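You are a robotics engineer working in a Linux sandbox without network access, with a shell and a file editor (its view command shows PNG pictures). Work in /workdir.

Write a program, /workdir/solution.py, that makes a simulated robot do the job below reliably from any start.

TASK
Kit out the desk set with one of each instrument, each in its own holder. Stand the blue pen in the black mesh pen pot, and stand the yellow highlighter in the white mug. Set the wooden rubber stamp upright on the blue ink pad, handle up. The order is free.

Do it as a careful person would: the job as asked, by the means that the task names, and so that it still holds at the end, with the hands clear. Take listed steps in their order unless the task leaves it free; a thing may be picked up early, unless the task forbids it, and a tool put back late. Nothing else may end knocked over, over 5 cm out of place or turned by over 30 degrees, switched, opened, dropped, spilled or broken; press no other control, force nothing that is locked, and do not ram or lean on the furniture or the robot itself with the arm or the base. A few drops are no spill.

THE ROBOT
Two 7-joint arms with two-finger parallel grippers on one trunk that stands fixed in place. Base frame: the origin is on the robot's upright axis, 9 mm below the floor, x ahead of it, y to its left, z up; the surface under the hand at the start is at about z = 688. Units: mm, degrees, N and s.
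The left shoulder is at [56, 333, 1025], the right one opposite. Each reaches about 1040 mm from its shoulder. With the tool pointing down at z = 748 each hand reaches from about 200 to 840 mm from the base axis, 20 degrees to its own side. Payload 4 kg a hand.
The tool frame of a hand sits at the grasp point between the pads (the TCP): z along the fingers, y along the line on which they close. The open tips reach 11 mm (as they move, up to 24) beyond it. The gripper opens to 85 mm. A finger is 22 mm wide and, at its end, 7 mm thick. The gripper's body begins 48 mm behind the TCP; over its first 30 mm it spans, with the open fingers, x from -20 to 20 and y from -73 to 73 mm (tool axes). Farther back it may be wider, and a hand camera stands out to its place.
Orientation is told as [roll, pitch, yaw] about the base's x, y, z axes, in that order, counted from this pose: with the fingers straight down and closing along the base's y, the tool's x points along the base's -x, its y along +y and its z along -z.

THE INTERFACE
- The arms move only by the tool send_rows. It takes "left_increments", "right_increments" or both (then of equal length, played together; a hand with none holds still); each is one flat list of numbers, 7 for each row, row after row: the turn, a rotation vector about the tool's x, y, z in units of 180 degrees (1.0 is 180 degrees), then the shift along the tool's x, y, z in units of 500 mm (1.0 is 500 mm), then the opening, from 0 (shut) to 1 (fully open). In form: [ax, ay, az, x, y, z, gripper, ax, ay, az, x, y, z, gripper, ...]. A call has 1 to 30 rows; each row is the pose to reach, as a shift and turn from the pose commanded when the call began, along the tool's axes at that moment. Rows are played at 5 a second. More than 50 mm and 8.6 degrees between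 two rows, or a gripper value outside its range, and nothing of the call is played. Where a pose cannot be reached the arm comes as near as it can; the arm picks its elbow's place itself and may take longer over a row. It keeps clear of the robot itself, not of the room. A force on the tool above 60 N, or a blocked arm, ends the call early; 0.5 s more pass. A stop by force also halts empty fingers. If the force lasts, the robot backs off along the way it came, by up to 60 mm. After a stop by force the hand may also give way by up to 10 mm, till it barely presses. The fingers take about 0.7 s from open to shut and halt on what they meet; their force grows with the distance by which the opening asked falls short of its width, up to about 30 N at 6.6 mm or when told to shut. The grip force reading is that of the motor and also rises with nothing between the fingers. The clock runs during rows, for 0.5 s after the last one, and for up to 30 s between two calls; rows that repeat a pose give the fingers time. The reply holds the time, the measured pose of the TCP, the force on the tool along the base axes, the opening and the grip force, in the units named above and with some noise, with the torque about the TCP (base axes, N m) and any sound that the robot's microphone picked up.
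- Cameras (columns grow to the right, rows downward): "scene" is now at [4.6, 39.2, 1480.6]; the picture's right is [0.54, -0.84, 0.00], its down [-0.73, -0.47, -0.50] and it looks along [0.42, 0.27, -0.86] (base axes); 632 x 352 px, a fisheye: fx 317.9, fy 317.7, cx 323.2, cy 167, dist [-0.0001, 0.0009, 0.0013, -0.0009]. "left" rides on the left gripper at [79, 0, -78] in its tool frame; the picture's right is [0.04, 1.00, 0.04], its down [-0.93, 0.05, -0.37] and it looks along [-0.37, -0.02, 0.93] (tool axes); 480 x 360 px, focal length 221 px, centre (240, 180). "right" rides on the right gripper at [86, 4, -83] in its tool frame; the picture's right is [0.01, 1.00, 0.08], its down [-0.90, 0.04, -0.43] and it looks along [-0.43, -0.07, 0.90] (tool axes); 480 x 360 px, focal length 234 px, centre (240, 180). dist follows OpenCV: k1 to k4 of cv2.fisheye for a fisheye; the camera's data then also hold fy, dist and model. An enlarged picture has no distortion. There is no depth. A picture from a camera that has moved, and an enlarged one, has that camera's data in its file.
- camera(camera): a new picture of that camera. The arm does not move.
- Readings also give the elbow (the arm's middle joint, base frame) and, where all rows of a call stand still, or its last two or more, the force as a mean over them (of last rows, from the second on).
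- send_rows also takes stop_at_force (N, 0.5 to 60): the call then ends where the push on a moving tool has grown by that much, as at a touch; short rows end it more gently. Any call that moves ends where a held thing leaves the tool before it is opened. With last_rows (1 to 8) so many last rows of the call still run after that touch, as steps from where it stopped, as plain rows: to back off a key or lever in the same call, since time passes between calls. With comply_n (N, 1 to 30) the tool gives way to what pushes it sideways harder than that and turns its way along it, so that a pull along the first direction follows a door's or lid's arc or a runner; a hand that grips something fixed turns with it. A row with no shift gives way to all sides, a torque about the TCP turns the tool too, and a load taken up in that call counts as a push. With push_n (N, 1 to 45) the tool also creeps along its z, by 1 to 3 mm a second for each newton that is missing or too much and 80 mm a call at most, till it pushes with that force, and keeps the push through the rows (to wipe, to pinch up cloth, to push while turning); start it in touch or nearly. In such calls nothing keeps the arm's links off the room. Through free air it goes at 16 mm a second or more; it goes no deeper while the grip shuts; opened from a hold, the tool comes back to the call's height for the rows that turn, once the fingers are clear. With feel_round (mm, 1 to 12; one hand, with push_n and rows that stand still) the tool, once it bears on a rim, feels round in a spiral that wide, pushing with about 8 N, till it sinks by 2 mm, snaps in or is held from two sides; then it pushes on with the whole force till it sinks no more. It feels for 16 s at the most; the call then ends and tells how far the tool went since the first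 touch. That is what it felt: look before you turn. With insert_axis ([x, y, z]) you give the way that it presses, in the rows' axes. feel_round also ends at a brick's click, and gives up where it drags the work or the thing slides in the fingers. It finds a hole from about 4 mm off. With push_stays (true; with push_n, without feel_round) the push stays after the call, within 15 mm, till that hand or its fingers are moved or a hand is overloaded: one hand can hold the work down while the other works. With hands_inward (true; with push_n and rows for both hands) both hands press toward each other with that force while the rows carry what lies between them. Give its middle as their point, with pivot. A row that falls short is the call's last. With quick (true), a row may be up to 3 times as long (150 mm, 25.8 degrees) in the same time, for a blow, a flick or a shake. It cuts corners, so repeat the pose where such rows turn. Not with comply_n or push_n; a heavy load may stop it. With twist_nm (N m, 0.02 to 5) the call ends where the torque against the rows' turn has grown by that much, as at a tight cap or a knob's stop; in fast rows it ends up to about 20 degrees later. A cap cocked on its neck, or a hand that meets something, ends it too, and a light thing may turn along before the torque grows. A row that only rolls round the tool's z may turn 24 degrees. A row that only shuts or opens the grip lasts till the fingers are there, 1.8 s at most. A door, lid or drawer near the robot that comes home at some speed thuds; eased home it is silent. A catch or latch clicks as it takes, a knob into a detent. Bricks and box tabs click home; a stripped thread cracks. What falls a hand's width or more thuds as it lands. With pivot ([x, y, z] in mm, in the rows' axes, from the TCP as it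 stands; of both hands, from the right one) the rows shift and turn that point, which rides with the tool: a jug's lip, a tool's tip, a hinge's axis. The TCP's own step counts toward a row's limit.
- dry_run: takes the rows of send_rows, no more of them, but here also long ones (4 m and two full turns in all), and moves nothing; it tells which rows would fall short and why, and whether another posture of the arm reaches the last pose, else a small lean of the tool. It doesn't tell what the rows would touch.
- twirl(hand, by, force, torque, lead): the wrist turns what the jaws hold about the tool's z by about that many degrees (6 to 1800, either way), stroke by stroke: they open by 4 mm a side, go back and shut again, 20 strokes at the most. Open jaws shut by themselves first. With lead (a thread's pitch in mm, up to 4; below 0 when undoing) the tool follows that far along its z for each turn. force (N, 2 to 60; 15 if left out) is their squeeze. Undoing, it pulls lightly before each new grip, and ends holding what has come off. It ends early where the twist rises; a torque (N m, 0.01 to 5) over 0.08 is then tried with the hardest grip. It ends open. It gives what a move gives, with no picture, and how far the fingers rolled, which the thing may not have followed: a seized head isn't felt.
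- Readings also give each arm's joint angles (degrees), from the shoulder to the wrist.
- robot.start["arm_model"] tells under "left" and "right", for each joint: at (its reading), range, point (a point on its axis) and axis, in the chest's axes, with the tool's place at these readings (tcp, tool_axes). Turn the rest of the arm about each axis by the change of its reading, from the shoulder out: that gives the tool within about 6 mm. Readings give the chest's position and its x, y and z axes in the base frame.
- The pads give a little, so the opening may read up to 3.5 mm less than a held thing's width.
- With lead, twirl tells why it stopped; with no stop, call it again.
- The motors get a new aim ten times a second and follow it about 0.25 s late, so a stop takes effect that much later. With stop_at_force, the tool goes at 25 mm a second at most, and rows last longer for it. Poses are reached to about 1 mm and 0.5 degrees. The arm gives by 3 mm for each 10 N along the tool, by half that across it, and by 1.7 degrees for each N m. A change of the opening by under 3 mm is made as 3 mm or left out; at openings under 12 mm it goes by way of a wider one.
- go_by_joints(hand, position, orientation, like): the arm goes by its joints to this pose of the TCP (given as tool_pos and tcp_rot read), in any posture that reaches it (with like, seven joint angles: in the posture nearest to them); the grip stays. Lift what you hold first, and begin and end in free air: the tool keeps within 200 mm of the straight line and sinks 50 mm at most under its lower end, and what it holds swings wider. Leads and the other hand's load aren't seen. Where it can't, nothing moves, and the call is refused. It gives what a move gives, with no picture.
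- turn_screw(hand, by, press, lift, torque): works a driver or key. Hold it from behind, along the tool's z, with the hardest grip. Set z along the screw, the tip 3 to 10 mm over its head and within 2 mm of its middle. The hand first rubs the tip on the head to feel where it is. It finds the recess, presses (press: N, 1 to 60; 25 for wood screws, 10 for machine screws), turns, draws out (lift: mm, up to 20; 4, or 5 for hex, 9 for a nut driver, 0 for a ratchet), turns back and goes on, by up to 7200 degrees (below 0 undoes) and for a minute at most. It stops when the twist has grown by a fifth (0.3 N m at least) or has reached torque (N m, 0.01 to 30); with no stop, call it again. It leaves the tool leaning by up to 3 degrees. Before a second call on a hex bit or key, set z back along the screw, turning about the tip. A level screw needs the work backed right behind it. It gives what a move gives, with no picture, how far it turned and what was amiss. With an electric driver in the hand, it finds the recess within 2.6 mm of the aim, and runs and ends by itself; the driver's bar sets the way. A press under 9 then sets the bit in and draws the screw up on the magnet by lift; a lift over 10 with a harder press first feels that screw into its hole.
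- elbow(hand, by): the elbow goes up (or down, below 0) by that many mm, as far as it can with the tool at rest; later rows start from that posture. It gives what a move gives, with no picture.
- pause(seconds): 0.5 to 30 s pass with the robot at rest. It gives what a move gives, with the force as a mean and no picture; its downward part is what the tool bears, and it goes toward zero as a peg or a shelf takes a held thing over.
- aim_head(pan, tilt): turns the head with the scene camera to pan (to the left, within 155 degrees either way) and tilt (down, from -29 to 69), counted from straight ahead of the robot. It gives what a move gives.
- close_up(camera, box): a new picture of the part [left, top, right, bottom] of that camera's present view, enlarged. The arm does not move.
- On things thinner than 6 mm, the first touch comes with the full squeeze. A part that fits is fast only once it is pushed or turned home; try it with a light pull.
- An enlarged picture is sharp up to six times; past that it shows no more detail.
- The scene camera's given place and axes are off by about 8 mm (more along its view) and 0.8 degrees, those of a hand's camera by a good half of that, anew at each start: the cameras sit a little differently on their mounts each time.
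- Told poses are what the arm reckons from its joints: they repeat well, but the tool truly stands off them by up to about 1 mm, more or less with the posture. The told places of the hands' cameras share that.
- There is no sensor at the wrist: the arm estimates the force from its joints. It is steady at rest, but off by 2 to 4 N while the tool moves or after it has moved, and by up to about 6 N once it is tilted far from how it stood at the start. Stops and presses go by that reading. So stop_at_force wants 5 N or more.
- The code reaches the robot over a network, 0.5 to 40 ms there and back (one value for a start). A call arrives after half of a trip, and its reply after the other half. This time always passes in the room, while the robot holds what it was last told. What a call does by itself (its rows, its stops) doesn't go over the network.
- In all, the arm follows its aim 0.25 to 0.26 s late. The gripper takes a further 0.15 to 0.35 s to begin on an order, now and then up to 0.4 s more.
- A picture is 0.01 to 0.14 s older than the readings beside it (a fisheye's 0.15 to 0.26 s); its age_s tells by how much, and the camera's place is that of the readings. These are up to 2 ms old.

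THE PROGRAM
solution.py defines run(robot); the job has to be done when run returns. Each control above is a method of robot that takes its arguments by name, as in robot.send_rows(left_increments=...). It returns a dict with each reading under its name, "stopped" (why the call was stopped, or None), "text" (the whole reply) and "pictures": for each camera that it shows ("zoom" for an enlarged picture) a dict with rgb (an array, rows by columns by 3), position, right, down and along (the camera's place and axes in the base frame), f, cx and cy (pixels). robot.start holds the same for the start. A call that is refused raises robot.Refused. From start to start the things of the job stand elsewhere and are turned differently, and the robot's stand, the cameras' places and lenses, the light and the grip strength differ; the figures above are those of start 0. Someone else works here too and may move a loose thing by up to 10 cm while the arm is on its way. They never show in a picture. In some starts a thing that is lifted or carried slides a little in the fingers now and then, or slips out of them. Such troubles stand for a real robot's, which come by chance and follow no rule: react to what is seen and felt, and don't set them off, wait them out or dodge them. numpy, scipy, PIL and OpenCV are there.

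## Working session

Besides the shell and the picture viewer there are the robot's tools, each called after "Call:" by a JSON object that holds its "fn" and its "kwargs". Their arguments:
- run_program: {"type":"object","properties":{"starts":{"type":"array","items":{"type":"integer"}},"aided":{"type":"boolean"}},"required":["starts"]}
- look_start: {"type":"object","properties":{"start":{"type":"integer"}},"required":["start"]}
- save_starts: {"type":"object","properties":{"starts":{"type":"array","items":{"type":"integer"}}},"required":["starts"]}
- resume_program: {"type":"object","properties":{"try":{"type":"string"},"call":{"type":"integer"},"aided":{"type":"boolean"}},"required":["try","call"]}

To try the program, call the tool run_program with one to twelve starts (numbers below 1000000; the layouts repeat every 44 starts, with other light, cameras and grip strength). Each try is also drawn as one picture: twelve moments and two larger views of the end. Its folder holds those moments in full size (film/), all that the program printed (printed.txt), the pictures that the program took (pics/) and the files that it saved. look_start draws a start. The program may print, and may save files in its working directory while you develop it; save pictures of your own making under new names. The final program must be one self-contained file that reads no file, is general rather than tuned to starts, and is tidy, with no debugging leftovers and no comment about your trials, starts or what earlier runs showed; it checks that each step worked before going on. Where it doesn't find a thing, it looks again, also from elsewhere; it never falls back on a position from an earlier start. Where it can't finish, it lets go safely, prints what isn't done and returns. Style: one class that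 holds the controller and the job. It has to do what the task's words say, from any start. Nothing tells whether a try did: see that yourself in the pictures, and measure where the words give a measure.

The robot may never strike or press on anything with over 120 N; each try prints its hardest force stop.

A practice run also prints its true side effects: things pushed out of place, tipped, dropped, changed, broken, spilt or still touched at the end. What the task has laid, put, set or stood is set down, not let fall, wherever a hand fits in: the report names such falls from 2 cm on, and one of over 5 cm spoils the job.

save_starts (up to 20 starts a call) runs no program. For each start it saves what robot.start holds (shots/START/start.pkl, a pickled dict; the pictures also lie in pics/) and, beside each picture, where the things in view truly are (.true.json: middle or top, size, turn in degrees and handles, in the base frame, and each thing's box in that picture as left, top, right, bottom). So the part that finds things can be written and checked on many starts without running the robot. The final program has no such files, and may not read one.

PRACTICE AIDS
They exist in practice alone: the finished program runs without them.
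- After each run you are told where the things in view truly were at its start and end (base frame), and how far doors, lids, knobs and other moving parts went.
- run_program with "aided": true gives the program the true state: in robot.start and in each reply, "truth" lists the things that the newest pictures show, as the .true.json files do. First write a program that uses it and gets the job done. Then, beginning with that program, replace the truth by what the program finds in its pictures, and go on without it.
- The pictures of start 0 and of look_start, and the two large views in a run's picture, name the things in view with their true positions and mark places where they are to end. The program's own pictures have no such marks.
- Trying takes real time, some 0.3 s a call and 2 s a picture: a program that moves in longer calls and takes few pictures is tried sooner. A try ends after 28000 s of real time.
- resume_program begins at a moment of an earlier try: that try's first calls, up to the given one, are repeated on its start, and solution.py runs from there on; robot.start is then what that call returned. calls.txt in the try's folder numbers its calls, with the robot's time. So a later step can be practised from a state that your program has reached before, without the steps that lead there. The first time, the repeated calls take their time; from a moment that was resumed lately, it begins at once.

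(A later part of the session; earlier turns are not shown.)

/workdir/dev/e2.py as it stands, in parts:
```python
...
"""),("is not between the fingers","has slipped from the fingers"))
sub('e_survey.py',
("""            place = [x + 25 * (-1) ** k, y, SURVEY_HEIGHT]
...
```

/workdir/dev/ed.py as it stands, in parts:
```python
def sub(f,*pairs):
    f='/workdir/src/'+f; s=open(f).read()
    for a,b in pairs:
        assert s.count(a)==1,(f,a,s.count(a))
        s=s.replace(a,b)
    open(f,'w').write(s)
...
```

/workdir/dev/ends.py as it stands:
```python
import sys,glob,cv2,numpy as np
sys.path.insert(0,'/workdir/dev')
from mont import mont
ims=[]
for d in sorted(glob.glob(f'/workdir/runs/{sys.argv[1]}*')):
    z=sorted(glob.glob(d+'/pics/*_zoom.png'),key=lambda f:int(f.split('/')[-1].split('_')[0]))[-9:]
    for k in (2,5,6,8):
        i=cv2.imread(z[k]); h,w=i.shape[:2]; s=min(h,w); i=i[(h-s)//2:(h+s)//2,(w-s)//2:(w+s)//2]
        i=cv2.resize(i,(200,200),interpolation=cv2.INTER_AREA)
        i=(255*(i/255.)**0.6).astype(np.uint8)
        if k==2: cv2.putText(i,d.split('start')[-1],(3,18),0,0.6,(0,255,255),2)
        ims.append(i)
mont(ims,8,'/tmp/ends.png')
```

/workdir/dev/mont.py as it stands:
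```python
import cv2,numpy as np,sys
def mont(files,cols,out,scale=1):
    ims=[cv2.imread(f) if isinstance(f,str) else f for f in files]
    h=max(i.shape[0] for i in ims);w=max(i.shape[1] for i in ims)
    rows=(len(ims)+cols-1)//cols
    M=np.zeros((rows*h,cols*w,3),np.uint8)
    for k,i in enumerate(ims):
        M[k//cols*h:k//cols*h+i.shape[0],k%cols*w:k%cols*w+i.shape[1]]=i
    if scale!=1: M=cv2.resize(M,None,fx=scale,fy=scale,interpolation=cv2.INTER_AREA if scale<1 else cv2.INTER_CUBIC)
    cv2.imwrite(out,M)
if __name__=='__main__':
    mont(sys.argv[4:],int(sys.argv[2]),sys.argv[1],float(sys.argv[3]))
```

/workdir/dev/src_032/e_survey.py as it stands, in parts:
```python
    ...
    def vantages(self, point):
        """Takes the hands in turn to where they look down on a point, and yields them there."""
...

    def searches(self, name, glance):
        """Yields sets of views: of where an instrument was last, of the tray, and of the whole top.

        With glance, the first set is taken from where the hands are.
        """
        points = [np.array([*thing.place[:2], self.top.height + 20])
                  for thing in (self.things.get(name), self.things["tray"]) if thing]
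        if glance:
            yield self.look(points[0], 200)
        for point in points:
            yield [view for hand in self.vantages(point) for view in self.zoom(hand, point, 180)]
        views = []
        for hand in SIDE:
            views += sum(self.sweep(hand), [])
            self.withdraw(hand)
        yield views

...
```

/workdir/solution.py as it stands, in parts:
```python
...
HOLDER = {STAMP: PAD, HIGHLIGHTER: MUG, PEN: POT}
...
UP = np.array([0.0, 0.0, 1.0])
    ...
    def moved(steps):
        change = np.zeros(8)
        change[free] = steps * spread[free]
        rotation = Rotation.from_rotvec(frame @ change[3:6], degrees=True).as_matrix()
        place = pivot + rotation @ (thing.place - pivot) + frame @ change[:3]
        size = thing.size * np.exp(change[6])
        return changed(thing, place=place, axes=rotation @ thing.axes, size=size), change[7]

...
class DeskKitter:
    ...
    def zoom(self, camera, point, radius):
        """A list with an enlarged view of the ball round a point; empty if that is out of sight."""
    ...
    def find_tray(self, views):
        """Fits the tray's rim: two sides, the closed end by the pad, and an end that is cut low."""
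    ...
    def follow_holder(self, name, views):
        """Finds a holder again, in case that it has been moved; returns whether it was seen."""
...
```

```bash
cd /workdir; cat src/f_job.py
```

```text
    # ------------------------------------------------------------ planning

    def grips(self, thing):
        """Ways to hold a thing: its pose in the tool's frame, with the point between the pads.

        A low grip is made by touch. On the ink pad, where the fingers could catch the rim of its
        tin, only the thin pen is taken that way.
        """
        width, feel = grip_width(thing), thing.name == PEN or not self.under(thing)

        def grip(point, tool, cost, pinch=None):
            if pinch is None:  # the fingers' lowest corner goes down to what the thing lies on
                corner = [-11 * np.clip(4 * tool[2, 0], -1, 1), 0, finger_reach(width)]
                above = width / 2 - 1 - (width / 2 + 9) * abs(tool[2, 1])
                pinch = corner + max(above, 3.5) * tool[2] * [1, 0, 1]
            held = seen_from_tool(thing, point - tool @ pinch, tool)
            return changed(held, pinch=pinch, cost=cost, cup=None,
                           by_touch=feel and point[2] < self.top.height + 45)

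        if thing.name in ROD:
            ends = [grip(along_rod(thing, hold), thing.axes @ slanted(180 * end, slant),
                         1.5 * end + abs(slant - 41) / 8)
                    for end, hold in enumerate(ROD[thing.name].holds)
                    for slant in (48, 41, 34, 27, 20)]
            # The hand may roll sideways as far as both finger tips still get below the rod's axis.
            most = np.degrees((width / 2 - 3) / (width / 2 + 18))
            ways = product((-0.35, -0.1, 0.1, 0.3), (0, 180),
                           ((0, 0), (25, 0), (0, -most), (0, most)))
            return ends + [grip(along_rod(thing, hold),
                                thing.axes @ turn([1, 0, 0], roll) @ slanted(yaw, slant),
                                MAKESHIFT + 8 * bool(roll))
                           for hold, yaw, (slant, roll) in ways]
        knob = on_thing(thing, [0, 0, KNOB_HEIGHT])
        if thing.axes[2, 2] > 0.8:
            return [grip(knob, slanted(yaw, slant), abs(slant) / 12, np.array([0, 0, 3.0]))
                    for yaw, slant in product(range(0, 360, 15), (-20, 0, 18, 35, 50))]
        frames = [(turn(UP, heading(thing.axes[:, 2]) + skew) @ turn([1, 0, 0], roll),
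                   abs(skew) / 3 + abs(roll))
                  for skew, roll in [*product((0, -22, 22, -44, 44), [0]), (0, -15), (0, 15)]]
        return [grip(knob, frame @ slanted(*way), cost)
                for frame, cost in frames for way in product((0, 180), (52, 44, 36, 20, 0))]

    def free_spots(self, thing):
        """The roomiest places on the cabinet top that both arms reach, not far from a thing."""
        top = self.top
        middle = turn(UP, top.yaw) @ [(top.front + top.back) / 2, 0, top.height]
        half_depth = (top.back - top.front) / 2 - 110
        spots = level_grid(middle, top.yaw, half_depth, 480, 40).reshape(-1, 3)
        room = np.minimum(self.clearance(spots[:, None] + 5 * UP, 0, ["cabinet", thing.name]), 130)
        distance = cdist(spots[:, :2], [[480, 0], thing.place[:2]]).sum(axis=1)
        return list(spots[np.argsort(0.08 * distance - room * ~self.in_tray(spots))[:3]])

    def berths(self, held, spots):
        """Poses in which a held thing may be set down: at the spots, or else in its holder.

        A stamp that can't be stood up at a spot had best lie with its knob towards the robot.
        Returns their places, axes and costs, and from how far above they are approached.
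        """
        yaws = turn(UP, np.arange(0, 360, 30 if spots else 15))
        if spots:
            attitudes = [np.eye(3)] if held.name in ROD else [np.eye(3), self.things[STAMP].axes]
            poses = []
            for k, attitude in enumerate(attitudes):
                lowest = underside(changed(held, place=np.zeros(3), axes=attitude))
                poses += [(spot - lowest * UP, axes, k * (60 + 15 * axes[0, 2]))
                          for spot in spots for axes in yaws @ attitude]
            rise = HOVER
        elif held.name == STAMP:
            pad = self.things[PAD]
            poses = [(pad.place + 2 * UP, turn(UP, flip + skew) @ pad.axes, abs(skew) / 5)
                     for flip, skew in product((0, 180), (0, -12, 12))]
            rise = HOVER
        else:
            cup = self.things[HOLDER[held.name]]
            floor = cup.place + (CUP_FLOOR[cup.name] + 1) * UP
            ends = turn(UP, 0 if (held.place - held.pinch) @ held.axes[:, 0] > 0 else 180)
            depth = cup.rim - floor[2]
            leeway = cup.radius - CUP_WALL[cup.name] - grip_width(held) / 2
            poses = []
            for yaw, (lean, off_rim) in product(yaws, ((11, 3), (11, 11), (17, 3), (19, 11))):
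                hanging = yaw @ turn([0, 1, 0], 90 - lean)
                foot = floor + (depth * np.tan(np.radians(lean)) - leeway + off_rim) * yaw[:, 0]
                poses.append((foot - hanging[:, 0] * held.size / 2, hanging @ ends,
                              lean + off_rim - 14))
            rise = depth + 36
        return (*map(np.array, zip(*poses)), rise)

    def rate_berths(self, hand, grips, near, spots):
        """For each grip, from its joints in near: the best berth's cost, number and joints."""
        berths = [self.berths(grip, spots) for grip in grips]
        poses = [tool_poses(grip, *berth[:2]) for grip, berth in zip(grips, berths)]
        places, axes = map(np.concatenate, zip(*poses))
        _, _, extra, rise = berths[0]
        costs, postures = self.rate(hand, places, axes, np.repeat(near, len(extra), axis=0),
                                    grip_width(grips[0]) + 14, rise, [grips[0].name])
        costs = costs.reshape(len(grips), -1) + extra
        best = costs.argmin(axis=1)
        return costs.min(axis=1), best, postures[best + len(extra) * np.arange(len(grips))]

    def grip_poses(self, thing):
        grips = self.grips(thing)
        poses = [tool_poses(grip, thing.place, thing.axes) for grip in grips]
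        return (grips, *map(np.array, zip(*poses)))

    def grip_room(self, thing):
        """For each grip on a thing: the least room round the hand and between its fingers."""
        (_, places, axes), skip = self.grip_poses(thing), self.under(thing) + [thing.name]
        return np.min([self.hand_clearance("left", places, axes, opening, skip)
                       for opening in np.linspace(0, grip_width(thing) + 11, 4)], axis=0)

    def plan(self, thing):
        """The best hand and grip to get a thing into its holder, or else to a place with more room.

        Returns None if no grip is possible.
        """
        (grips, places, axes), plans = self.grip_poses(thing), []
        extra, cramped = np.array([grip.cost for grip in grips]), self.grip_room(thing) < 1
        rise = thing.cup.rim - thing.cup.place[2] + 25 if thing.cup else HOVER
        for aside, slack, hand in product((False, True), (22, 11), SIDE):
            penalty = MAKESHIFT * aside + (22 - slack) / 2
            if any(plan.cost < penalty + 20 for plan in plans) and penalty:
                continue
            opening, spots = grip_width(thing) + slack, self.free_spots(thing) if aside else []
            costs, postures = self.rate(hand, places, axes, np.zeros(7), opening, rise,
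                                        self.under(thing) + [thing.name])
            costs += [3 * self.tried[thing.name, hand, k] for k in range(len(grips))]
            index = np.flatnonzero(np.isfinite(costs) & ~cramped & (aside | (extra < MAKESHIFT)))
            index = index[np.argsort((costs + extra % MAKESHIFT)[index])[:40]]
            if len(index):
                total = costs[index] + extra[index] % MAKESHIFT + penalty
                chosen = [grips[k] for k in index]
                total += self.rate_berths(hand, chosen, postures[index], spots)[0]
                best = index[total.argmin()]
                plans.append(Record(cost=total.min(), hand=hand, number=best, grip=grips[best],
                                    opening=opening, joints=postures[best], rise=rise, spots=spots))
        return cheapest(plans) if any(np.isfinite(plan.cost) for plan in plans) else None

    def under(self, thing):
        """The obstacles on which a thing rests: the ink pad, or none."""
        footprint = middle_of(thing) * [1, 1, 0]
        return [PAD] if prism_distance(self.obstacles[PAD][0], footprint) < 0 else []

    def leeway(self, thing):
        """How far each part of a thing is from the obstacles round it."""
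        balls = thing_balls(thing)
        return self.clearance(balls[:, None, :3], balls[:, 3:], ["cabinet", thing.name])

    def openness(self, thing):
        """A score for how freely a thing lies: room for a grip and round about, and a spot near."""
        room = np.clip(self.grip_room(thing).max(), 0, 15)
        way = np.linalg.norm(middle_of(thing) - self.free_spots(thing)[0])
        return 4 * room + np.minimum(self.leeway(thing), 100).mean() / 5 - way / 8

    def prospects(self, thing, point, way, lengths):
        """Yields a score for each length by which a push at a point leaves a thing lying freer.

        The way ends where the thing meets something or gets too near the cabinet's edge.
        """
        present, inset = self.openness(thing), min(self.from_front(middle_of(thing)), 90)
        for length in lengths:
            moved = pushed(thing, point, length * way)
            loss = max(inset - self.from_front(middle_of(moved)), 0)
            if loss > max(inset - 45, 5):
                return
            jam = max(min(self.leeway(thing).min(), 0) - self.leeway(moved).min(), 0)
            gain = self.openness(moved) - present - loss / 2 - jam
            if gain > 0:
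                yield gain - length / 12
            if jam > 2:
                return

    def finger_ways(self, thing, push):
        """For each hand and run-up: the best way to make a push with the shut fingers.

        Along a wall they tilt away from it and keep to the side of the point that they push.
        """
        stances = [(0, 0), (25, 0), (-25, 0), (12, 7), (-12, -7), (12, 12), (-12, -12)]
        ways = np.array([(lean, *stance, yaw) for lean, stance, yaw
                         in product((0, 14, 26, 38, -20), stances, range(0, 360, 30))])
        across = np.cross(UP, push.way)
        axes = np.array([turn(across, lean) @ turn(push.way, tilt)
                         @ slanted(heading(push.way) + yaw, 0) for lean, tilt, _, yaw in ways])
        tips = corners((-8, 8), (-3.5, 3.5), [finger_reach(0) - 3]) @ axes.transpose(0, 2, 1)
        toes = np.column_stack([tips[..., :2].mean(axis=1), tips[..., 2].min(axis=1) - 3.5])
        skip, options = self.under(thing), []
        for hand, run_up in product(SIDE, (19, 25, 33, 45, 60)):
            spots = [*push.point[:2], underside(thing)] - run_up * push.way - ways[:, [2]] * across
            starts, shift = spots - toes, (run_up - 14 + push.stroke) * push.way
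            costs, postures = self.rate(hand, starts, axes, np.zeros(7), 0, HOVER, skip)
            costs += np.abs(ways) @ [1 / 3, 1 / 8, 1, 0]
            costs[~self.on_top(spots, 12)] = np.inf
            index = np.flatnonzero(np.isfinite(costs))
            for share in (0.35, 0.7, 1) if len(index) else ():
                costs[index] += self.rate(hand, starts[index] + share * shift, axes[index],
                                          postures[index], 0, HOVER, skip + [thing.name])[0] / 3
            best = costs.argmin()
            options.append(changed(push, cost=costs[best], hand=hand, joints=postures[best],
                                   start=starts[best], axes=axes[best], shift=shift))
        return options

    def plan_nudge(self, thing):
        """A push with the shut fingers that gives the hands more room at a thing."""
        lying_stamp = thing.name == STAMP and thing.axes[2, 2] < 0.8
        spine, pushes = thing.axes[:, 2 if lying_stamp else 0], []
        contacts = [(0, -0.45), (180, 0.45), *product((90, -90), (0, -0.2, 0.2, -0.42, 0.42))]
        for yaw, share in contacts:
            way = turn(UP, heading(spine) + yaw)[:, 0]
            point, key = middle_of(thing) + share * thing.size * spine, (thing.name, yaw, share)
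            straight = yaw % 180 == 0 or share == 0
            for lengths in ([30], range(65, 266 if straight else 66, 40)):
                scores = list(self.prospects(thing, point, way, lengths))
                if scores:
                    score = max(scores) - 10 * abs(share) - 20 * self.tried[key]
                    pushes.append(Record(score=score, way=way, point=point, stroke=lengths[0],
                                         key=key))
        for push in sorted(pushes, key=lambda push: -push.score):
            options = self.finger_ways(thing, push)
            if any(np.isfinite(option.cost) for option in options):
                return cheapest(options)
        raise RuntimeError(f"no hand can get at the {thing.name}")

    # ------------------------------------------------------------ handling

    def follow(self, hand, thing, tolerance):
        """The thing as the hand's camera now sees it; it must still be about where it was."""
        if thing.cup:  # the cup hides too much for one camera; the grip tells whether it is there
            return thing
        views = self.zoom(hand, middle_of(thing), 0.75 * thing.size)
        seen = fit_outline(thing, views, (8, 8, 0), (0, 0, 10))
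        swing = np.abs(seen.axes - thing.axes).max() * thing.size / 2
        shift = np.linalg.norm(seen.place - thing.place)
        if seen.match < GOOD_MATCH or max(shift, swing) > tolerance:
            raise RuntimeError(f"the {thing.name} is no longer where it was")
        self.note(seen)
        return seen

    def nudge(self, thing):
        """Pushes a thing along the top, away from what keeps the hands from it."""
        self.astray.add(thing.name)
        push = self.plan_nudge(thing)
        hand = push.hand
        self.set_fingers(hand, 0)
        self.travel(hand, push.joints)
        self.glide(hand, push.start + 40 * UP, push.axes, step=5, stop_at_force=2 * TOUCH_FORCE)
        self.tried[push.key] += 1
        if abs(self.descend(hand, push.start, 12)) > 8:
            raise RuntimeError(f"the fingers do not meet the top beside the {thing.name}")
        self.rise(hand, 2)
        self.glide(hand, self.pose(hand)[0] + push.shift, step=4, stop_at_force=2 * TOUCH_FORCE)
        self.rise(hand, HOVER)
        self.withdraw(hand)
        self.search(thing.name, glance=True)
        moved = cdist(thing_balls(self.things[thing.name]), thing_balls(thing)).min(axis=1).max()
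        if moved < 5:
            raise RuntimeError(f"the push did not move the {thing.name}")
        self.tried[push.key] -= 1
        self.stalled[thing.name] = 0

    def pick_up(self, thing, plan):
        hand, grip = plan.hand, plan.grip
        self.tried[thing.name, hand, plan.number] += 1
        self.set_fingers(hand, plan.opening)
        self.travel(hand, plan.joints)
        for height, tolerance in ((45, 20), (20 if grip.by_touch else 42, 10)):
            thing = self.follow(hand, thing, tolerance)
            place, axes = tool_poses(grip, thing.place, thing.axes)
            self.glide(hand, place + height * UP, axes, step=5, stop_at_force=2 * TOUCH_FORCE)
        self.follow(hand, thing, 6)
        if self.descend(hand, place, 12 if grip.by_touch else 0) > 7:
            raise RuntimeError(f"something is in the fingers' way at the {thing.name}")
        if grip.by_touch:
            self.rise(hand, 1.5)
        thing = self.follow(hand, thing, 7)
        held = seen_from_tool(thing, *self.pose(hand))
        unloaded = np.array(self.readings[f"{hand}_moment"])
        self.set_fingers(hand, 0)
        if abs(self.gap(hand) + 1 - grip_width(thing)) > 4 + 0.1 * grip_width(thing):
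            raise RuntimeError(f"the fingers did not close on the {thing.name}")
        self.held[hand] = changed(grip, place=grip.place + (held.place - grip.place) * [1, 0, 1])
        del self.obstacles[thing.name]
        self.held[hand].glimpse = self.glimpse(hand)
        self.rise(hand, 30)
        if np.linalg.norm(self.readings[f"{hand}_moment"] - unloaded) > OVERLOAD:
            self.rise(hand, -30)
            self.let_go(hand)
            raise RuntimeError(f"something heavy came up with the {thing.name}")
        self.stalled[thing.name] = 0
        self.rise(hand, plan.rise - 30)

    def glimpse(self, hand):
        """The held thing's colour as the hand's own camera sees it."""
        thing = carried(self.held[hand], *self.pose(hand))
        view = self.without_lookalikes(thing.name, self.snap(hand))
        return Record(mask=mask_near(view, thing, 20), clear=view.clear > 0.5,
                      scale=pixels_per_mm(view, middle_of(thing)))

    def inspect_hold(self, hand):
        """Measures how the thing sits in the fingers, if it has slid or is seen from the side."""
        held, (tcp, tool), glimpse = self.held[hand], self.pose(hand), self.glimpse(hand)
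        thing, pinch = carried(held, tcp, tool), tcp + tool @ held.pinch
        views = self.unobstructed(thing, self.look(middle_of(thing), 0.85 * thing.size))
        views = [self.without_lookalikes(thing.name, view) for view in views]
        self.check_grip(hand)
        if not (looks_changed(held.glimpse, glimpse) or (thing.name in ROD and len(views) > 1)):
            return
        swings = turn(tool[:, 1], sorted(range(-100, 101, 5), key=abs))
        lever = thing.place - pinch
        guesses = [changed(thing, place=pinch + swing @ lever, axes=swing @ thing.axes)
                   for swing in swings]
        fits = [fit_outline(guess, views, (6, 1, 6), (2, 10, 2), frame=tool, pivot=pinch, reach=15)
                for guess in (thing, likeliest(guesses, views, 25)[0])]
        seen = fits[int(fits[1].match > fits[0].match + 0.03)]
        if seen.match > GOOD_MATCH:
            self.held[hand] = changed(seen_from_tool(seen, tcp, tool), glimpse=glimpse)

    def line_up(self, hand, spots):
        """Brings the held thing over a berth and looks again; returns where the TCP is to end.

        Returns None if the thing has shifted, or the holder has been moved, too far to go on.
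        """
        name, near = self.held[hand].name, [self.joints(hand)]
        (cost,), (number,), (joints,) = self.rate_berths(hand, [self.held[hand]], near, spots)
        if np.isinf(cost):
            raise RuntimeError(f"there is no way to set the {name} down as it is held")

        def goal():
            places, axes, _, rise = self.berths(self.held[hand], spots)
            return (*tool_poses(self.held[hand], places[number], axes[number]), rise)

        planned, planned_axes, rise = goal()
        self.travel(hand, joints)
        for height in (rise - 18, rise - 24):
            self.inspect_hold(hand)
            if not spots:
                holder = self.things[HOLDER[name]]
                mouth = holder.place + (0 if name == STAMP else 2.2 * holder.radius) * UP
                if not self.follow_holder(holder.name, self.look(mouth, 150)):
                    raise RuntimeError(f"the {holder.name} is not to be seen")
            place, axes, _ = goal()
            if np.linalg.norm(place - planned) > 20 or np.abs(axes - planned_axes).max() > 0.12:
                return None
            self.glide(hand, place + height * UP, axes, step=5, stop_at_force=2 * TOUCH_FORCE)
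        return place

    def set_down(self, hand, spots):
        """Sets the held thing down by touch, at one of the spots or else in its holder."""
        name = self.held[hand].name
        for _ in range(5):
            self.inspect_hold(hand)
            place = self.line_up(hand, spots)
            above = self.pose(hand)[0] + 25 * UP
            if place is not None and self.descend(hand, place, 10) < 15:
                self.let_go(hand)
                return
            self.glide(hand, above)
        raise RuntimeError(f"the {name} does not go down into its place")

    def let_go(self, hand):
        held, self.held[hand] = self.held[hand], None
        self.things[held.name] = carried(held, *self.pose(hand))
        self.fallen.discard(held.name)
        self.set_fingers(hand, grip_width(held) + 14)
        self.rise(hand, HOVER)
        self.obstacles[held.name] = thing_prisms(self.things[held.name])

    def recover(self):
        """After a setback: sets down what is still held, and takes the hands out of the way."""
        self.readings = self.robot.pause(seconds=1.5)
        for hand in SIDE:
            if self.held[hand]:
                spots = self.free_spots(self.things[self.held[hand].name])
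                self.attempt(self.set_down, hand, spots)
            if self.held[hand]:
                self.attempt(self.lower_and_let_go, hand)
            if self.pose(hand)[0][2] < self.top.height + 200:
                if self.opening[hand] < self.gap(hand):
                    self.set_fingers(hand, min(self.gap(hand) + 14, FULLY_OPEN))
                self.rise(hand, HOVER)
            self.attempt(self.withdraw, hand)

    def lower_and_let_go(self, hand):
        """The last resort: lowers the thing by touch onto a free spot, just as it is held."""
        spot = self.free_spots(self.things[self.held[hand].name])[0]
        for place in (self.pose(hand)[0], spot):
            self.glide(hand, np.array([*place[:2], spot[2] + 260]), stop_at_force=2 * TOUCH_FORCE)
        self.descend(hand, np.array([*self.pose(hand)[0][:2], spot[2] + 25]), 0)
        self.let_go(hand)

    # ------------------------------------------------------------ the job

    def attempt(self, step, *arguments):
        """Runs a step; returns whether it went through."""
        try:
            step(*arguments)
        except (RuntimeError, self.robot.Refused) as setback:
            print(f"Setback: {setback}")
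            return False
        return True

    def put_away(self, name, glance):
        """One go at getting an instrument into its holder."""
        self.stalled[name] += 1
        if name in self.astray:
            self.search(name, glance)
        if name in self.done:
            return
        thing = self.things[name]
        plan = self.plan(thing)
        if plan is None:
            self.nudge(thing)
            return
        try:
            self.pick_up(thing, plan)
            self.set_down(plan.hand, plan.spots)
        finally:
            self.astray.add(name)
        if not plan.spots:
            self.seen_at_holder(name, self.look(middle_of(self.things[name]), 110))
        self.withdraw(plan.hand)

    def review(self):
        """Looks whether all that has been put away is still in place."""
        for name in [name for name in HOLDER if name in self.done]:
            self.done.remove(name)
            if not self.seen_at_holder(name, self.look(middle_of(self.things[name]), 110)):
                self.astray.add(name)
                self.search(name)

    def pending(self, name):
        return name not in self.done and self.stalled[name] < 6

    def run(self):
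        if any(self.attempt(self.survey) for _ in range(2)):
            for _ in range(8):
                for name, glance in product(HOLDER, (True, True, False)):
                    if self.pending(name) and not self.attempt(self.put_away, name, glance):
                        self.attempt(self.recover)
                if not self.attempt(self.review):
                    self.attempt(self.recover)
                if not any(map(self.pending, HOLDER)):
                    break
        for name, holder in HOLDER.items():
            print(f"{'Done' if name in self.done else 'NOT DONE'}: {name} to the {holder}")


def run(robot):
    DeskKitter(robot).run()
```

```bash
cd /workdir; cat src/z_debug.py dev/zz_flush.py dev/zz_reseat.py dev/zz_cap.py dev/ed.py
```

```text
# ======================= DEV ONLY
import time, pickle, traceback
np.set_printoptions(precision=1, suppress=True, linewidth=200)
TN = {STAMP: 'rubber stamp', PAD: 'ink pad_top', 'tray': 'out tray'}
import builtins
SB = Counter()
DBG = open('dbg.txt', 'w')
def print(*a):
    builtins.print(*a, file=DBG, flush=True)
    if str(a[0]).startswith(('NOT', 'Trace')): builtins.print(str(a[0])[-300:])
    if str(a[0]).startswith('Setback'): SB[a[0][9:]] += 1
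class Tap:
    def __init__(s, robot):
        s.r = robot; s.start = robot.start; s.Refused = robot.Refused; s.log = []; s.T = {}; s.t = 0; s.upd(robot.start)
    def upd(s, r):
        s.t = r.get('time', s.t)
        for t in r.get('truth') or []:
            n = t['name'] + ('_top' if 'top' in t else ''); o = s.T.get(n); s.T[n] = t
            if o and 'centre' in t and n not in ('pen', 'highlighter', 'rubber stamp') and np.linalg.norm(np.subtract(t['centre'], o['centre'])) > 1.5:
                print('   !!! moved', n, np.subtract(t['centre'], o['centre']), round(t.get('yaw', 0) - o.get('yaw', 0)))
    def __getattr__(s, n):
        def f(**kw):
            try: r = getattr(s.r, n)(**kw)
            except s.Refused as e:
                s.log.append((n, kw, str(e))); raise
            s.upd(r); c = dict(r); c.pop('text', None)
            c['pictures'] = {k: dict(p, rgb=cv2.imencode('.png', p['rgb'], [cv2.IMWRITE_PNG_COMPRESSION, 1])[1]) for k, p in (r.get('pictures') or {}).items()}
            s.log.append((n, kw, c))
            if r.get('stopped') and 'changed' not in r['stopped']: print(f'   #{len(s.log)} {n} STOP', r['stopped'][:150])
            if n == 'go_by_joints' and not r.get('stopped'):
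                d = np.array(r[kw['hand'] + '_joint angles']) - kw['like']
                if np.abs(d).max() > 12: print('   posture off', d, np.array(kw['like']))
            return r
        return f
def versus(K, th):
    u = K.robot.T.get(TN.get(th.name, th.name))
    o = f"{th.name} {middle_of(th)} yaw {heading(th.axes[:, 0]):.0f} zz {th.axes[2, 2]:.2f} sz {th.size:.0f} m {getattr(th, 'match', 0):.2f}"
    if u: o += f" ERR {middle_of(th) - np.array(u.get('centre', u.get('top')))} dyaw {wrap(heading(th.axes[:, 0]) - u['yaw']):.0f} tilt {u.get('tilt')}"
    return o
def cupv(K, c):
    u = K.robot.T.get(c.name); o = f"{c.name} {c.place} r {c.radius:.1f} m {c.match:.2f}"
    if u: o += f" ERR {np.r_[(c.place - u['centre'] + turn(UP, u['yaw'])[:, 0] * (u['size'][0] - u['size'][1]) / 2)[:2], c.rim - u['foot_top_z'][1]]}"
    return o
def tap(name, show):
    g = getattr(DeskKitter, name)
    def f(K, *a, **k):
        t = time.process_time(); r = g(K, *a, **k)
        print(f"#{len(K.robot.log)} t{K.robot.t:.0f} {name}({time.process_time() - t:.1f}s)", show(K, r, *a)); return r
    setattr(DeskKitter, name, f)
def pitch(h):
    d = -h.axes[:, 2] if h.name == STAMP else h.axes[:, 0] * np.sign((h.place - h.pinch) @ h.axes[:, 0])
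    return np.degrees(np.arctan2(d[0], d[2]))
tap('survey', lambda K, r: f"{vars(K.top)} tray {K.things['tray'].place} {K.things['tray'].size:.0f} m {K.things['tray'].match:.2f} clutter {[int(b.top - K.top.height) for c in CLUTTER for b in K.obstacles[c]]} " + versus(K, K.things[PAD]))
tap('find_cup', lambda K, r, *a: cupv(K, r) + f' n{len(a[1])}')
tap('find_loose', lambda K, r, n, v: versus(K, r) if r else n + ' NONE')
tap('find_at_cup', lambda K, r, *a: (versus(K, r) if r else 'NONE') + str([v.camera for v in a[-1]]))
tap('find_on_pad', lambda K, r, *a: (versus(K, r) if r else 'NONE') + str([v.camera for v in a[-1]]))
tap('follow', lambda K, r, *a: versus(K, r))
tap('follow_holder', lambda K, r, n, v: f"{r} " + (versus(K, K.things[PAD]) if n == PAD else ''))
tap('plan_nudge', lambda K, r, t: f"{r.hand} {r.cost:.0f} start {r.start} shift {r.shift} z {r.axes[:, 2]} x {r.axes[:, 0]}")
tap('plan', lambda K, r, t: t.name + ' NONE' if r is None else f"{t.name} {r.hand} cost {r.cost:.1f} gripcost {r.grip.cost:.1f} pitch {pitch(r.grip):.0f} open {r.opening:.0f} aside {bool(r.spots)} q {r.joints.round()}")
tap('descend', lambda K, r, h, *a: f"{r:.1f} F {K.readings[h + '_contact_force']} {bool(K.readings['stopped'])}")
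tap('pick_up', lambda K, r, t, p: f"gap {K.gap(p.hand)} of {grip_width(t):.1f} held {K.held[p.hand].place}")
tap('inspect_hold', lambda K, r, h: f"gap {K.gap(h)} held {K.held[h].place} pitch {pitch(K.held[h]):.1f} " + versus(K, carried(K.held[h], *K.pose(h))))
tap('let_go', lambda K, r, h: '')
def run(robot):
    R = Tap(robot)
    try: DeskKitter(R).run()
    except Exception: print(traceback.format_exc())
    pickle.dump((robot.start, R.log), open('log.pkl', 'wb'))
    if SB: builtins.print(dict(SB))
    print('calls', len(R.log), 'time', R.t)

_survey = DeskKitter.survey
def _sab(K):
    _survey(K)
    rng = np.random.default_rng(int(abs(K.robot.start['pictures']['left']['position'][0]) * 1000))
    name = (HIGHLIGHTER, HIGHLIGHTER, PEN)[rng.integers(3)]; T = K.things['tray']; th = K.things[name]; w = grip_width(th)
    for _ in range(200):
        a = rng.choice([0, 90, 180, 270]); R = T.axes @ turn(UP, a); out = R[:, 0]
        h = T.size * np.array([.5, TRAY_WIDTH / 2])[::1 if a % 180 == 0 else -1]
        p = T.place + out * (h[0] + 62) + R[:, 1] * rng.uniform(-1, 1) * (h[1] - 60); p[2] = K.top.height + w / 2
        b = thing_balls(changed(th, place=p, axes=R @ turn(UP, 90)))
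        if out[0] < .7 and K.on_top(b[:, :3], 35).all() and K.clearance(b[:, :3], b[:, 3], ['cabinet', name]) > 48: break
    else: print('NOT sabotaged'); return
    K.berths = lambda held, spots: (np.array([p, p]), np.array([R @ turn(UP, 90), R @ turn(UP, 270)]), np.zeros(2), HOVER)
    ok = False
    for _ in range(4):
        try:
            plan = K.plan(K.things[name]); K.pick_up(K.things[name], plan); K.set_down(plan.hand, [p]); K.withdraw(plan.hand); ok = True
        except RuntimeError as e: print('sab', e); K.recover()
        K.search(name, True)
        if ok: break
    del K.berths
    t = K.things[name]; d = (t.place - T.place) @ out - h[0]
    def pn(t):
        for k in range(0, 30, 2):
            o = K.finger_ways(t, Record(way=-out, point=t.place, stroke=d - w + 9 - k, key=0))
            if any(np.isfinite(x.cost) for x in o): return cheapest(o)
        raise RuntimeError('no sabotage')
    K.plan_nudge = pn
    K.attempt(K.nudge, t); del K.plan_nudge
    t = K.things[name]; print(f'NOTE sabotaged {name} out {out} gap {(t.place - T.place) @ out - h[0] - w / 2:.0f} skew {np.degrees(np.arcsin(t.axes[:, 0] @ out)):.0f} call {len(K.robot.log)}')
DeskKitter.survey = _sab

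_run = DeskKitter.run
def run2(K):
    _run(K)
    K.survey = lambda: None
    for _ in range(2):
        print('==== RESEAT')
        K.done -= set(ROD); K.fallen = set(ROD); K.astray = set(ROD)
        _run(K)
DeskKitter.run = run2

_g = Tap.__getattr__
def _cap(s, n):
    if len(s.log) > 335: raise KeyError('cap')
    return _g(s, n)
Tap.__getattr__ = _cap
def sub(f,*pairs):
    f='/workdir/src/'+f; s=open(f).read()
    for a,b in pairs:
        assert s.count(a)==1,(f,a,s.count(a))
        s=s.replace(a,b)
    open(f,'w').write(s)
def cut(f,a,b,new):
    f='/workdir/src/'+f; s=open(f).read(); assert s.count(a)==1,(a,s.count(a)); i=s.index(a); j=s.index(b,i+1) if b else len(s)
    open(f,'w').write(s[:i]+new+s[j:])
```

```bash
cd /workdir; cat > /tmp/e.py <<'EOF'
import sys; sys.path.insert(0,'/workdir/dev')
from ed import *
sub('e_survey.py',('''    def searches(self, name, glance):''','''    def follow_tray(self):
        """Maps the tray and the holders anew, in case that they have been moved."""
        middle = self.things["tray"].place + 40 * UP
        views = [view for hand in self.vantages(middle) for view in self.zoom(hand, middle, 200)]
        if len(views) > 1:
            for holder in HOLDER.values():
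                self.follow_holder(holder, views)
            self.find_tray(views)

    def searches(self, name, glance):'''))
sub('f_job.py',('''        self.stalled[name] += 1
''','''        self.stalled[name] += 1
        if self.stalled[name] == 3:
            self.follow_tray()
'''))
EOF
python3 /tmp/e.py; cat src/[a-z]_*.py dev/zz_flush.py > solution.py; sed 's/335/1400/' dev/zz_cap.py >> solution.py; python3 -c "import solution"; rm -rf __pycache__
```

```text
(no output)
```

Call:
{"fn": "run_program", "kwargs": {"starts": [120,129,130,140], "aided": true}}

```text
start 120: the program ran to its end; ended at 606 s after 523 calls; force stops 0; side effects: none; picture: runs/033_start120/film.png
truly, at the start (base frame, mm): pen middle [308.0, 176.0, 789.0], turned 130.0 degrees; pen pot middle [430.0, -155.0, 836.0], turned 98.0 degrees; highlighter middle [415.0, -703.0, 792.0], turned 55.0 degrees; mug middle [536.0, -131.0, 835.0], turned 98.0 degrees; rubber stamp middle [652.0, 86.0, 825.0], turned -72.0 degrees; ink pad top [548.0, -297.0, 802.0], turned 98.0 degrees; ink pad middle [511.0, -302.0, 796.0], turned 98.0 degrees; out tray middle [501.0, -234.0, 816.0], turned -172.0 degrees; magazine file middle [616.0, -702.0, 940.0], turned -47.0 degrees
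truly, at the end (base frame, mm): pen middle [444.0, -181.0, 860.0], turned 119.0 degrees; pen pot middle [431.0, -161.0, 836.0], turned 97.0 degrees; highlighter middle [554.0, -170.0, 855.0], turned -44.0 degrees; mug middle [537.0, -139.0, 835.0], turned 97.0 degrees; rubber stamp middle [548.0, -303.0, 843.0], turned -82.0 degrees; ink pad top [548.0, -304.0, 802.0], turned 97.0 degrees; surface cleaner trigger middle [434.0, 683.0, 1023.0], turned to -0.0 degrees (shut 0.0, open 20.0); surface cleaner middle [451.0, 648.0, 927.0], turned -64.0 degrees; sponge middle [341.0, 493.0, 801.0]
truly, parts that move: surface cleaner trigger turns from 0 (shut) to 20 (open) degrees: -0 at the start, -0 to -0 on the way, -0 at the end; right stationery cupboard door turns from 0 (shut) to 108 (open) degrees: 0 at the start, 0 to 0 on the way, 0 at the end; middle stationery cupboard door turns from 0 (shut) to 108 (open) degrees: 0 at the start, 0 to 0 on the way, 0 at the end
NOTE sabotaged highlighter out [-0.1  1.   0. ] gap -6 skew 0 call 226
{'no hand can get at the highlighter': 1}

start 129: the program ran to its end; ended at 514 s after 460 calls; force stops 0; side effects: none; picture: runs/033_start129/film.png
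truly, at the start (base frame, mm): pen middle [390.0, 231.0, 687.0], turned -174.0 degrees; pen pot middle [411.0, 66.0, 729.0], turned 88.0 degrees; highlighter middle [348.0, -273.0, 690.0], turned 166.0 degrees; mug middle [505.0, 71.0, 731.0], turned 88.0 degrees; rubber stamp middle [512.0, 254.0, 718.0], turned 83.0 degrees; ink pad top [488.0, -73.0, 698.0], turned 88.0 degrees; ink pad middle [457.0, -72.0, 693.0], turned 88.0 degrees; out tray middle [459.0, -12.0, 710.0], turned 178.0 degrees
truly, at the end (base frame, mm): pen middle [426.0, 79.0, 749.0], turned -125.0 degrees; pen pot middle [411.0, 66.0, 729.0], turned 88.0 degrees; highlighter middle [502.0, 58.0, 745.0], turned -68.0 degrees; mug middle [505.0, 71.0, 731.0], turned 88.0 degrees; rubber stamp middle [485.0, -75.0, 734.0], turned 89.0 degrees; ink pad top [488.0, -74.0, 698.0], turned 88.0 degrees; surface cleaner trigger middle [534.0, 631.0, 890.0], turned to -0.0 degrees (shut 0.0, open 20.0)
truly, parts that move: surface cleaner trigger turns from 0 (shut) to 20 (open) degrees: -0 at the start, -0 to -0 on the way, -0 at the end; right stationery cupboard door turns from 0 (shut) to 108 (open) degrees: 0 at the start, 0 to 0 on the way, 0 at the end; middle stationery cupboard door turns from 0 (shut) to 108 (open) degrees: 0 at the start, 0 to 0 on the way, 0 at the end; left stationery cupboard door turns from 0 (shut) to 108 (open) degrees: 0 at the start, 0 to 0 on the way, 0 at the end
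NOTE sabotaged highlighter out [-0. -1.  0.] gap 32 skew -1 call 199

start 130: the program ran to its end; ended at 1109 s after 750 calls; force stops 0; side effects: none; picture: runs/033_start130/film.png
truly, at the start (base frame, mm): pen middle [456.0, 281.0, 760.0], turned -175.0 degrees; pen pot middle [490.0, 83.0, 806.0], turned 93.0 degrees; highlighter middle [454.0, -314.0, 763.0], turned -161.0 degrees; mug middle [602.0, 90.0, 805.0], turned 93.0 degrees; rubber stamp middle [579.0, 292.0, 795.0], turned 78.0 degrees; ink pad top [594.0, -81.0, 773.0], turned 92.0 degrees
truly, at the end (base frame, mm): pen middle [502.0, 115.0, 830.0], turned -118.0 degrees; pen pot middle [489.0, 91.0, 806.0], turned 94.0 degrees; highlighter middle [616.0, 97.0, 824.0], turned -135.0 degrees; mug middle [602.0, 100.0, 805.0], turned 94.0 degrees; rubber stamp middle [591.0, -73.0, 813.0], turned 93.0 degrees; ink pad top [596.0, -71.0, 773.0], turned 93.0 degrees; surface cleaner trigger middle [459.0, 721.0, 987.0], turned to -0.0 degrees (shut 0.0, open 20.0); surface cleaner middle [496.0, 713.0, 894.0], turned -13.0 degrees
truly, parts that move: surface cleaner trigger turns from 0 (shut) to 20 (open) degrees: -0 at the start, -0 to -0 on the way, -0 at the end; middle stationery cupboard door turns from 0 (shut) to 108 (open) degrees: 0 at the start, 0 to 0 on the way, 0 at the end
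NOTE sabotaged highlighter out [ 0. -1.  0.] gap -6 skew 1 call 270
{'no hand can get at the highlighter': 2, 'the pen has slipped from the fingers': 1}

start 140: the program ran to its end; ended at 493 s after 421 calls; force stops 0; side effects: none; picture: runs/033_start140/film.png
truly, at the start (base frame, mm): pen middle [422.0, 311.0, 682.0], turned 171.0 degrees; pen pot middle [453.0, 147.0, 727.0], turned 93.0 degrees; highlighter middle [431.0, -192.0, 686.0], turned 172.0 degrees; mug middle [557.0, 155.0, 725.0], turned 95.0 degrees; rubber stamp middle [576.0, 338.0, 714.0], turned 87.0 degrees; ink pad top [550.0, -5.0, 695.0], turned 92.0 degrees
truly, at the end (base frame, mm): pen middle [459.0, 171.0, 751.0], turned -108.0 degrees; pen pot middle [453.0, 147.0, 727.0], turned 93.0 degrees; highlighter middle [570.0, 150.0, 743.0], turned 45.0 degrees; mug middle [557.0, 155.0, 725.0], turned 95.0 degrees; rubber stamp middle [546.0, -7.0, 731.0], turned 94.0 degrees; ink pad top [550.0, -5.0, 695.0], turned 92.0 degrees; surface cleaner trigger middle [494.0, 676.0, 889.0], turned to -0.0 degrees (shut 0.0, open 20.0)
truly, parts that move: surface cleaner trigger turns from 0 (shut) to 20 (open) degrees: -0 at the start, -0 to -0 on the way, -0 at the end; right stationery cupboard door turns from 0 (shut) to 108 (open) degrees: 0 at the start, 0 to 0 on the way, 0 at the end; middle stationery cupboard door turns from 0 (shut) to 108 (open) degrees: 0 at the start, 0 to 0 on the way, 0 at the end
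NOTE sabotaged highlighter out [ 0. -1.  0.] gap 95 skew -23 call 206
```

```bash
cd /workdir; grep -n "follow_tray" src/*.py; ls runs | tail -8; python3 dev/ends.py 033
```

```text
src/e_survey.py:110:    def follow_tray(self):
src/f_job.py:405:            self.follow_tray()
032_start130
032_start136
032_start138
032_start140
033_start120
033_start129
033_start130
033_start140
```

View /tmp/ends.png

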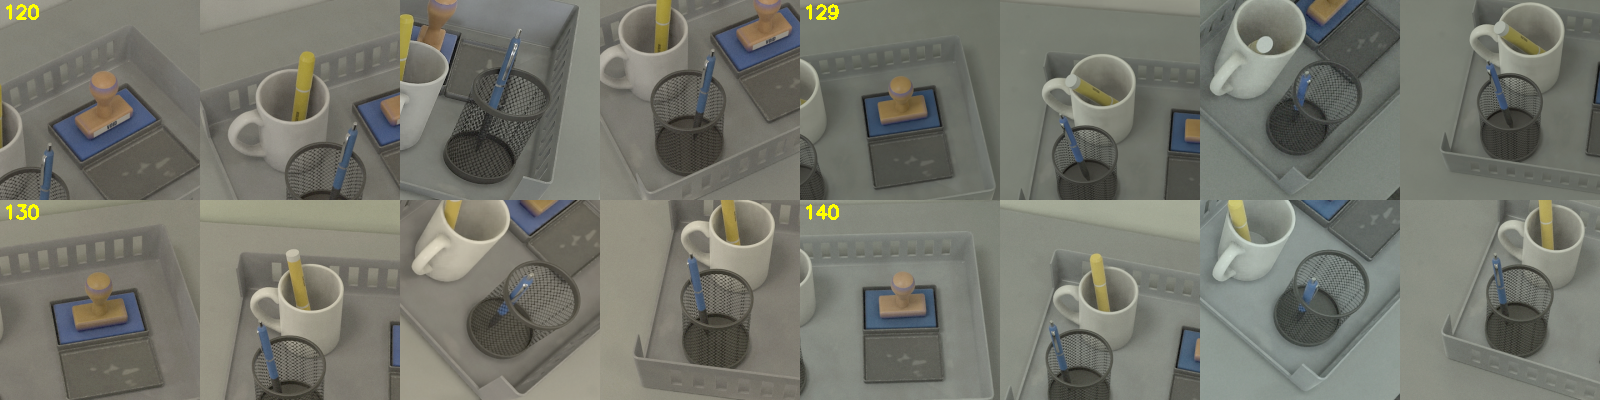

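```bash
cd /workdir; cat src/[a-z]_*.py dev/zz_reseat.py > solution.py; python3 -c "import solution"; rm -rf __pycache__; wc -l solution.py
```

```text
2073 solution.py
```

Call:
{"fn": "run_program", "kwargs": {"starts": [141,142,143,144], "aided": true}}

```text
start 141: the program ran to its end; ended at 7742 s after 5826 calls; force stops 0; side effects: mug tipped; mug was pushed out of place; picture: runs/034_start141/film.png
truly, at the start (base frame, mm): pen middle [407.0, 260.0, 768.0], turned -55.0 degrees; pen pot middle [409.0, -103.0, 822.0], turned 88.0 degrees; highlighter middle [565.0, -558.0, 771.0], turned -131.0 degrees; mug middle [530.0, -99.0, 817.0], turned 88.0 degrees; rubber stamp middle [589.0, 262.0, 803.0], turned -152.0 degrees; ink pad top [505.0, -283.0, 780.0], turned 88.0 degrees; out tray middle [471.0, -204.0, 798.0], turned 178.0 degrees; ink pad middle [468.0, -281.0, 774.0], turned 88.0 degrees
truly, at the end (base frame, mm): pen middle [416.0, -137.0, 850.0], turned -44.0 degrees; pen pot middle [386.0, -126.0, 822.0], turned 98.0 degrees; highlighter middle [526.0, 113.0, 771.0], turned 151.0 degrees; mug middle [463.0, -53.0, 802.0], turned 54.0 degrees; rubber stamp middle [504.0, -281.0, 821.0], turned 85.0 degrees; ink pad top [505.0, -280.0, 780.0], turned 88.0 degrees; surface cleaner trigger middle [373.0, 627.0, 999.0], turned to -0.0 degrees (shut 0.0, open 20.0); surface cleaner middle [407.0, 608.0, 904.0], turned -29.0 degrees
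truly, parts that move: surface cleaner trigger turns from 0 (shut) to 20 (open) degrees: -0 at the start, -0 to -0 on the way, -0 at the end; right stationery cupboard door turns from 0 (shut) to 108 (open) degrees: 0 at the start, 0 to 0 on the way, 0 at the end
NOT DONE: highlighter to the mug
NOT DONE: highlighter to the mug
NOT DONE: highlighter to the mug
{'the highlighter has slipped from the fingers': 21, 'the mug is not to be seen': 47, 'there is no way to set the highlighter down as it is held': 2}

start 142: the program ran to its end; ended at 792 s after 683 calls; force stops 0; side effects: none; picture: runs/034_start142/film.png
truly, at the start (base frame, mm): pen middle [336.0, 335.0, 774.0], turned 0.0 degrees; pen pot middle [429.0, -40.0, 823.0], turned 86.0 degrees; highlighter middle [401.0, -527.0, 778.0], turned -112.0 degrees; mug middle [545.0, -39.0, 823.0], turned 86.0 degrees; rubber stamp middle [548.0, 404.0, 811.0], turned -118.0 degrees; ink pad top [519.0, -215.0, 788.0], turned 86.0 degrees; out tray middle [486.0, -139.0, 804.0], turned 176.0 degrees; ink pad middle [482.0, -212.0, 782.0], turned 86.0 degrees
truly, at the end (base frame, mm): pen middle [422.0, -65.0, 847.0], turned 77.0 degrees; pen pot middle [428.0, -41.0, 823.0], turned 87.0 degrees; highlighter middle [546.0, -38.0, 844.0], turned -95.0 degrees; mug middle [545.0, -38.0, 823.0], turned 86.0 degrees; rubber stamp middle [519.0, -217.0, 829.0], turned 85.0 degrees; ink pad top [519.0, -215.0, 788.0], turned 86.0 degrees; surface cleaner trigger middle [383.0, 612.0, 1009.0], turned to -0.0 degrees (shut 0.0, open 20.0); surface cleaner middle [419.0, 599.0, 913.0], turned -20.0 degrees; sponge middle [385.0, 487.0, 787.0]
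truly, parts that move: surface cleaner trigger turns from 0 (shut) to 20 (open) degrees: -0 at the start, -0 to -0 on the way, -0 at the end; left stationery cupboard door turns from 0 (shut) to 108 (open) degrees: 0 at the start, 0 to 0 on the way, 0 at the end; middle stationery cupboard door turns from 0 (shut) to 108 (open) degrees: 0 at the start, 0 to 0 on the way, 0 at the end
{'the highlighter is no longer where it was': 1, 'the pen has slipped from the fingers': 1}

start 143: the program ran to its end; ended at 820 s after 702 calls; force stops 0; side effects: none; picture: runs/034_start143/film.png
truly, at the start (base frame, mm): pen middle [506.0, 156.0, 795.0], turned 150.0 degrees; pen pot middle [477.0, -38.0, 846.0], turned 96.0 degrees; highlighter middle [425.0, -424.0, 798.0], turned -93.0 degrees; mug middle [601.0, -17.0, 843.0], turned 96.0 degrees; rubber stamp middle [487.0, 418.0, 832.0], turned -161.0 degrees; ink pad top [603.0, -208.0, 811.0], turned 96.0 degrees; out tray middle [556.0, -132.0, 827.0], turned -174.0 degrees; ink pad middle [565.0, -212.0, 804.0], turned 96.0 degrees; sponge middle [410.0, 370.0, 807.0]; surface cleaner trigger middle [525.0, 566.0, 1031.0], turned to -0.0 degrees (shut 0.0, open 20.0)
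truly, at the end (base frame, mm): pen middle [504.0, -54.0, 871.0], turned 147.0 degrees; pen pot middle [479.0, -40.0, 846.0], turned 95.0 degrees; highlighter middle [603.0, -15.0, 863.0], turned 95.0 degrees; mug middle [601.0, -17.0, 843.0], turned 96.0 degrees; rubber stamp middle [601.0, -207.0, 852.0], turned 95.0 degrees; ink pad top [603.0, -208.0, 811.0], turned 96.0 degrees; surface cleaner trigger middle [525.0, 566.0, 1031.0], turned to -0.0 degrees (shut 0.0, open 20.0); surface cleaner middle [558.0, 545.0, 934.0], turned -32.0 degrees; sponge middle [410.0, 370.0, 807.0]
truly, parts that move: surface cleaner trigger turns from 0 (shut) to 20 (open) degrees: -0 at the start, -0 to -0 on the way, -0 at the end
{'the pen has slipped from the fingers': 2}

start 144: the program ran to its end; ended at 661 s after 626 calls; force stops 0; side effects: none; picture: runs/034_start144/film.png
truly, at the start (base frame, mm): pen middle [596.0, 241.0, 670.0], turned 170.0 degrees; pen pot middle [659.0, 85.0, 713.0], turned 97.0 degrees; highlighter middle [652.0, -274.0, 673.0], turned -175.0 degrees; mug middle [752.0, 102.0, 710.0], turned 97.0 degrees; rubber stamp middle [746.0, 304.0, 702.0], turned 115.0 degrees; ink pad top [758.0, -43.0, 682.0], turned 96.0 degrees
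truly, at the end (base frame, mm): pen middle [660.0, 108.0, 735.0], turned 86.0 degrees; pen pot middle [659.0, 85.0, 713.0], turned 97.0 degrees; highlighter middle [756.0, 70.0, 728.0], turned -82.0 degrees; mug middle [753.0, 102.0, 710.0], turned 97.0 degrees; rubber stamp middle [756.0, -45.0, 718.0], turned 96.0 degrees; ink pad top [758.0, -43.0, 682.0], turned 96.0 degrees; surface cleaner trigger middle [692.0, 601.0, 873.0], turned to -0.0 degrees (shut 0.0, open 20.0)
truly, parts that move: surface cleaner trigger turns from 0 (shut) to 20 (open) degrees: -0 at the start, -0 to -0 on the way, -0 at the end; middle stationery cupboard door turns from 0 (shut) to 108 (open) degrees: 0 at the start, 0 to 0 on the way, 0 at the end; right stationery cupboard door turns from 0 (shut) to 108 (open) degrees: 0 at the start, 0 to 0 on the way, 0 at the end; left stationery cupboard door turns from 0 (shut) to 108 (open) degrees: 0 at the start, 0 to 0 on the way, 0 at the end
```

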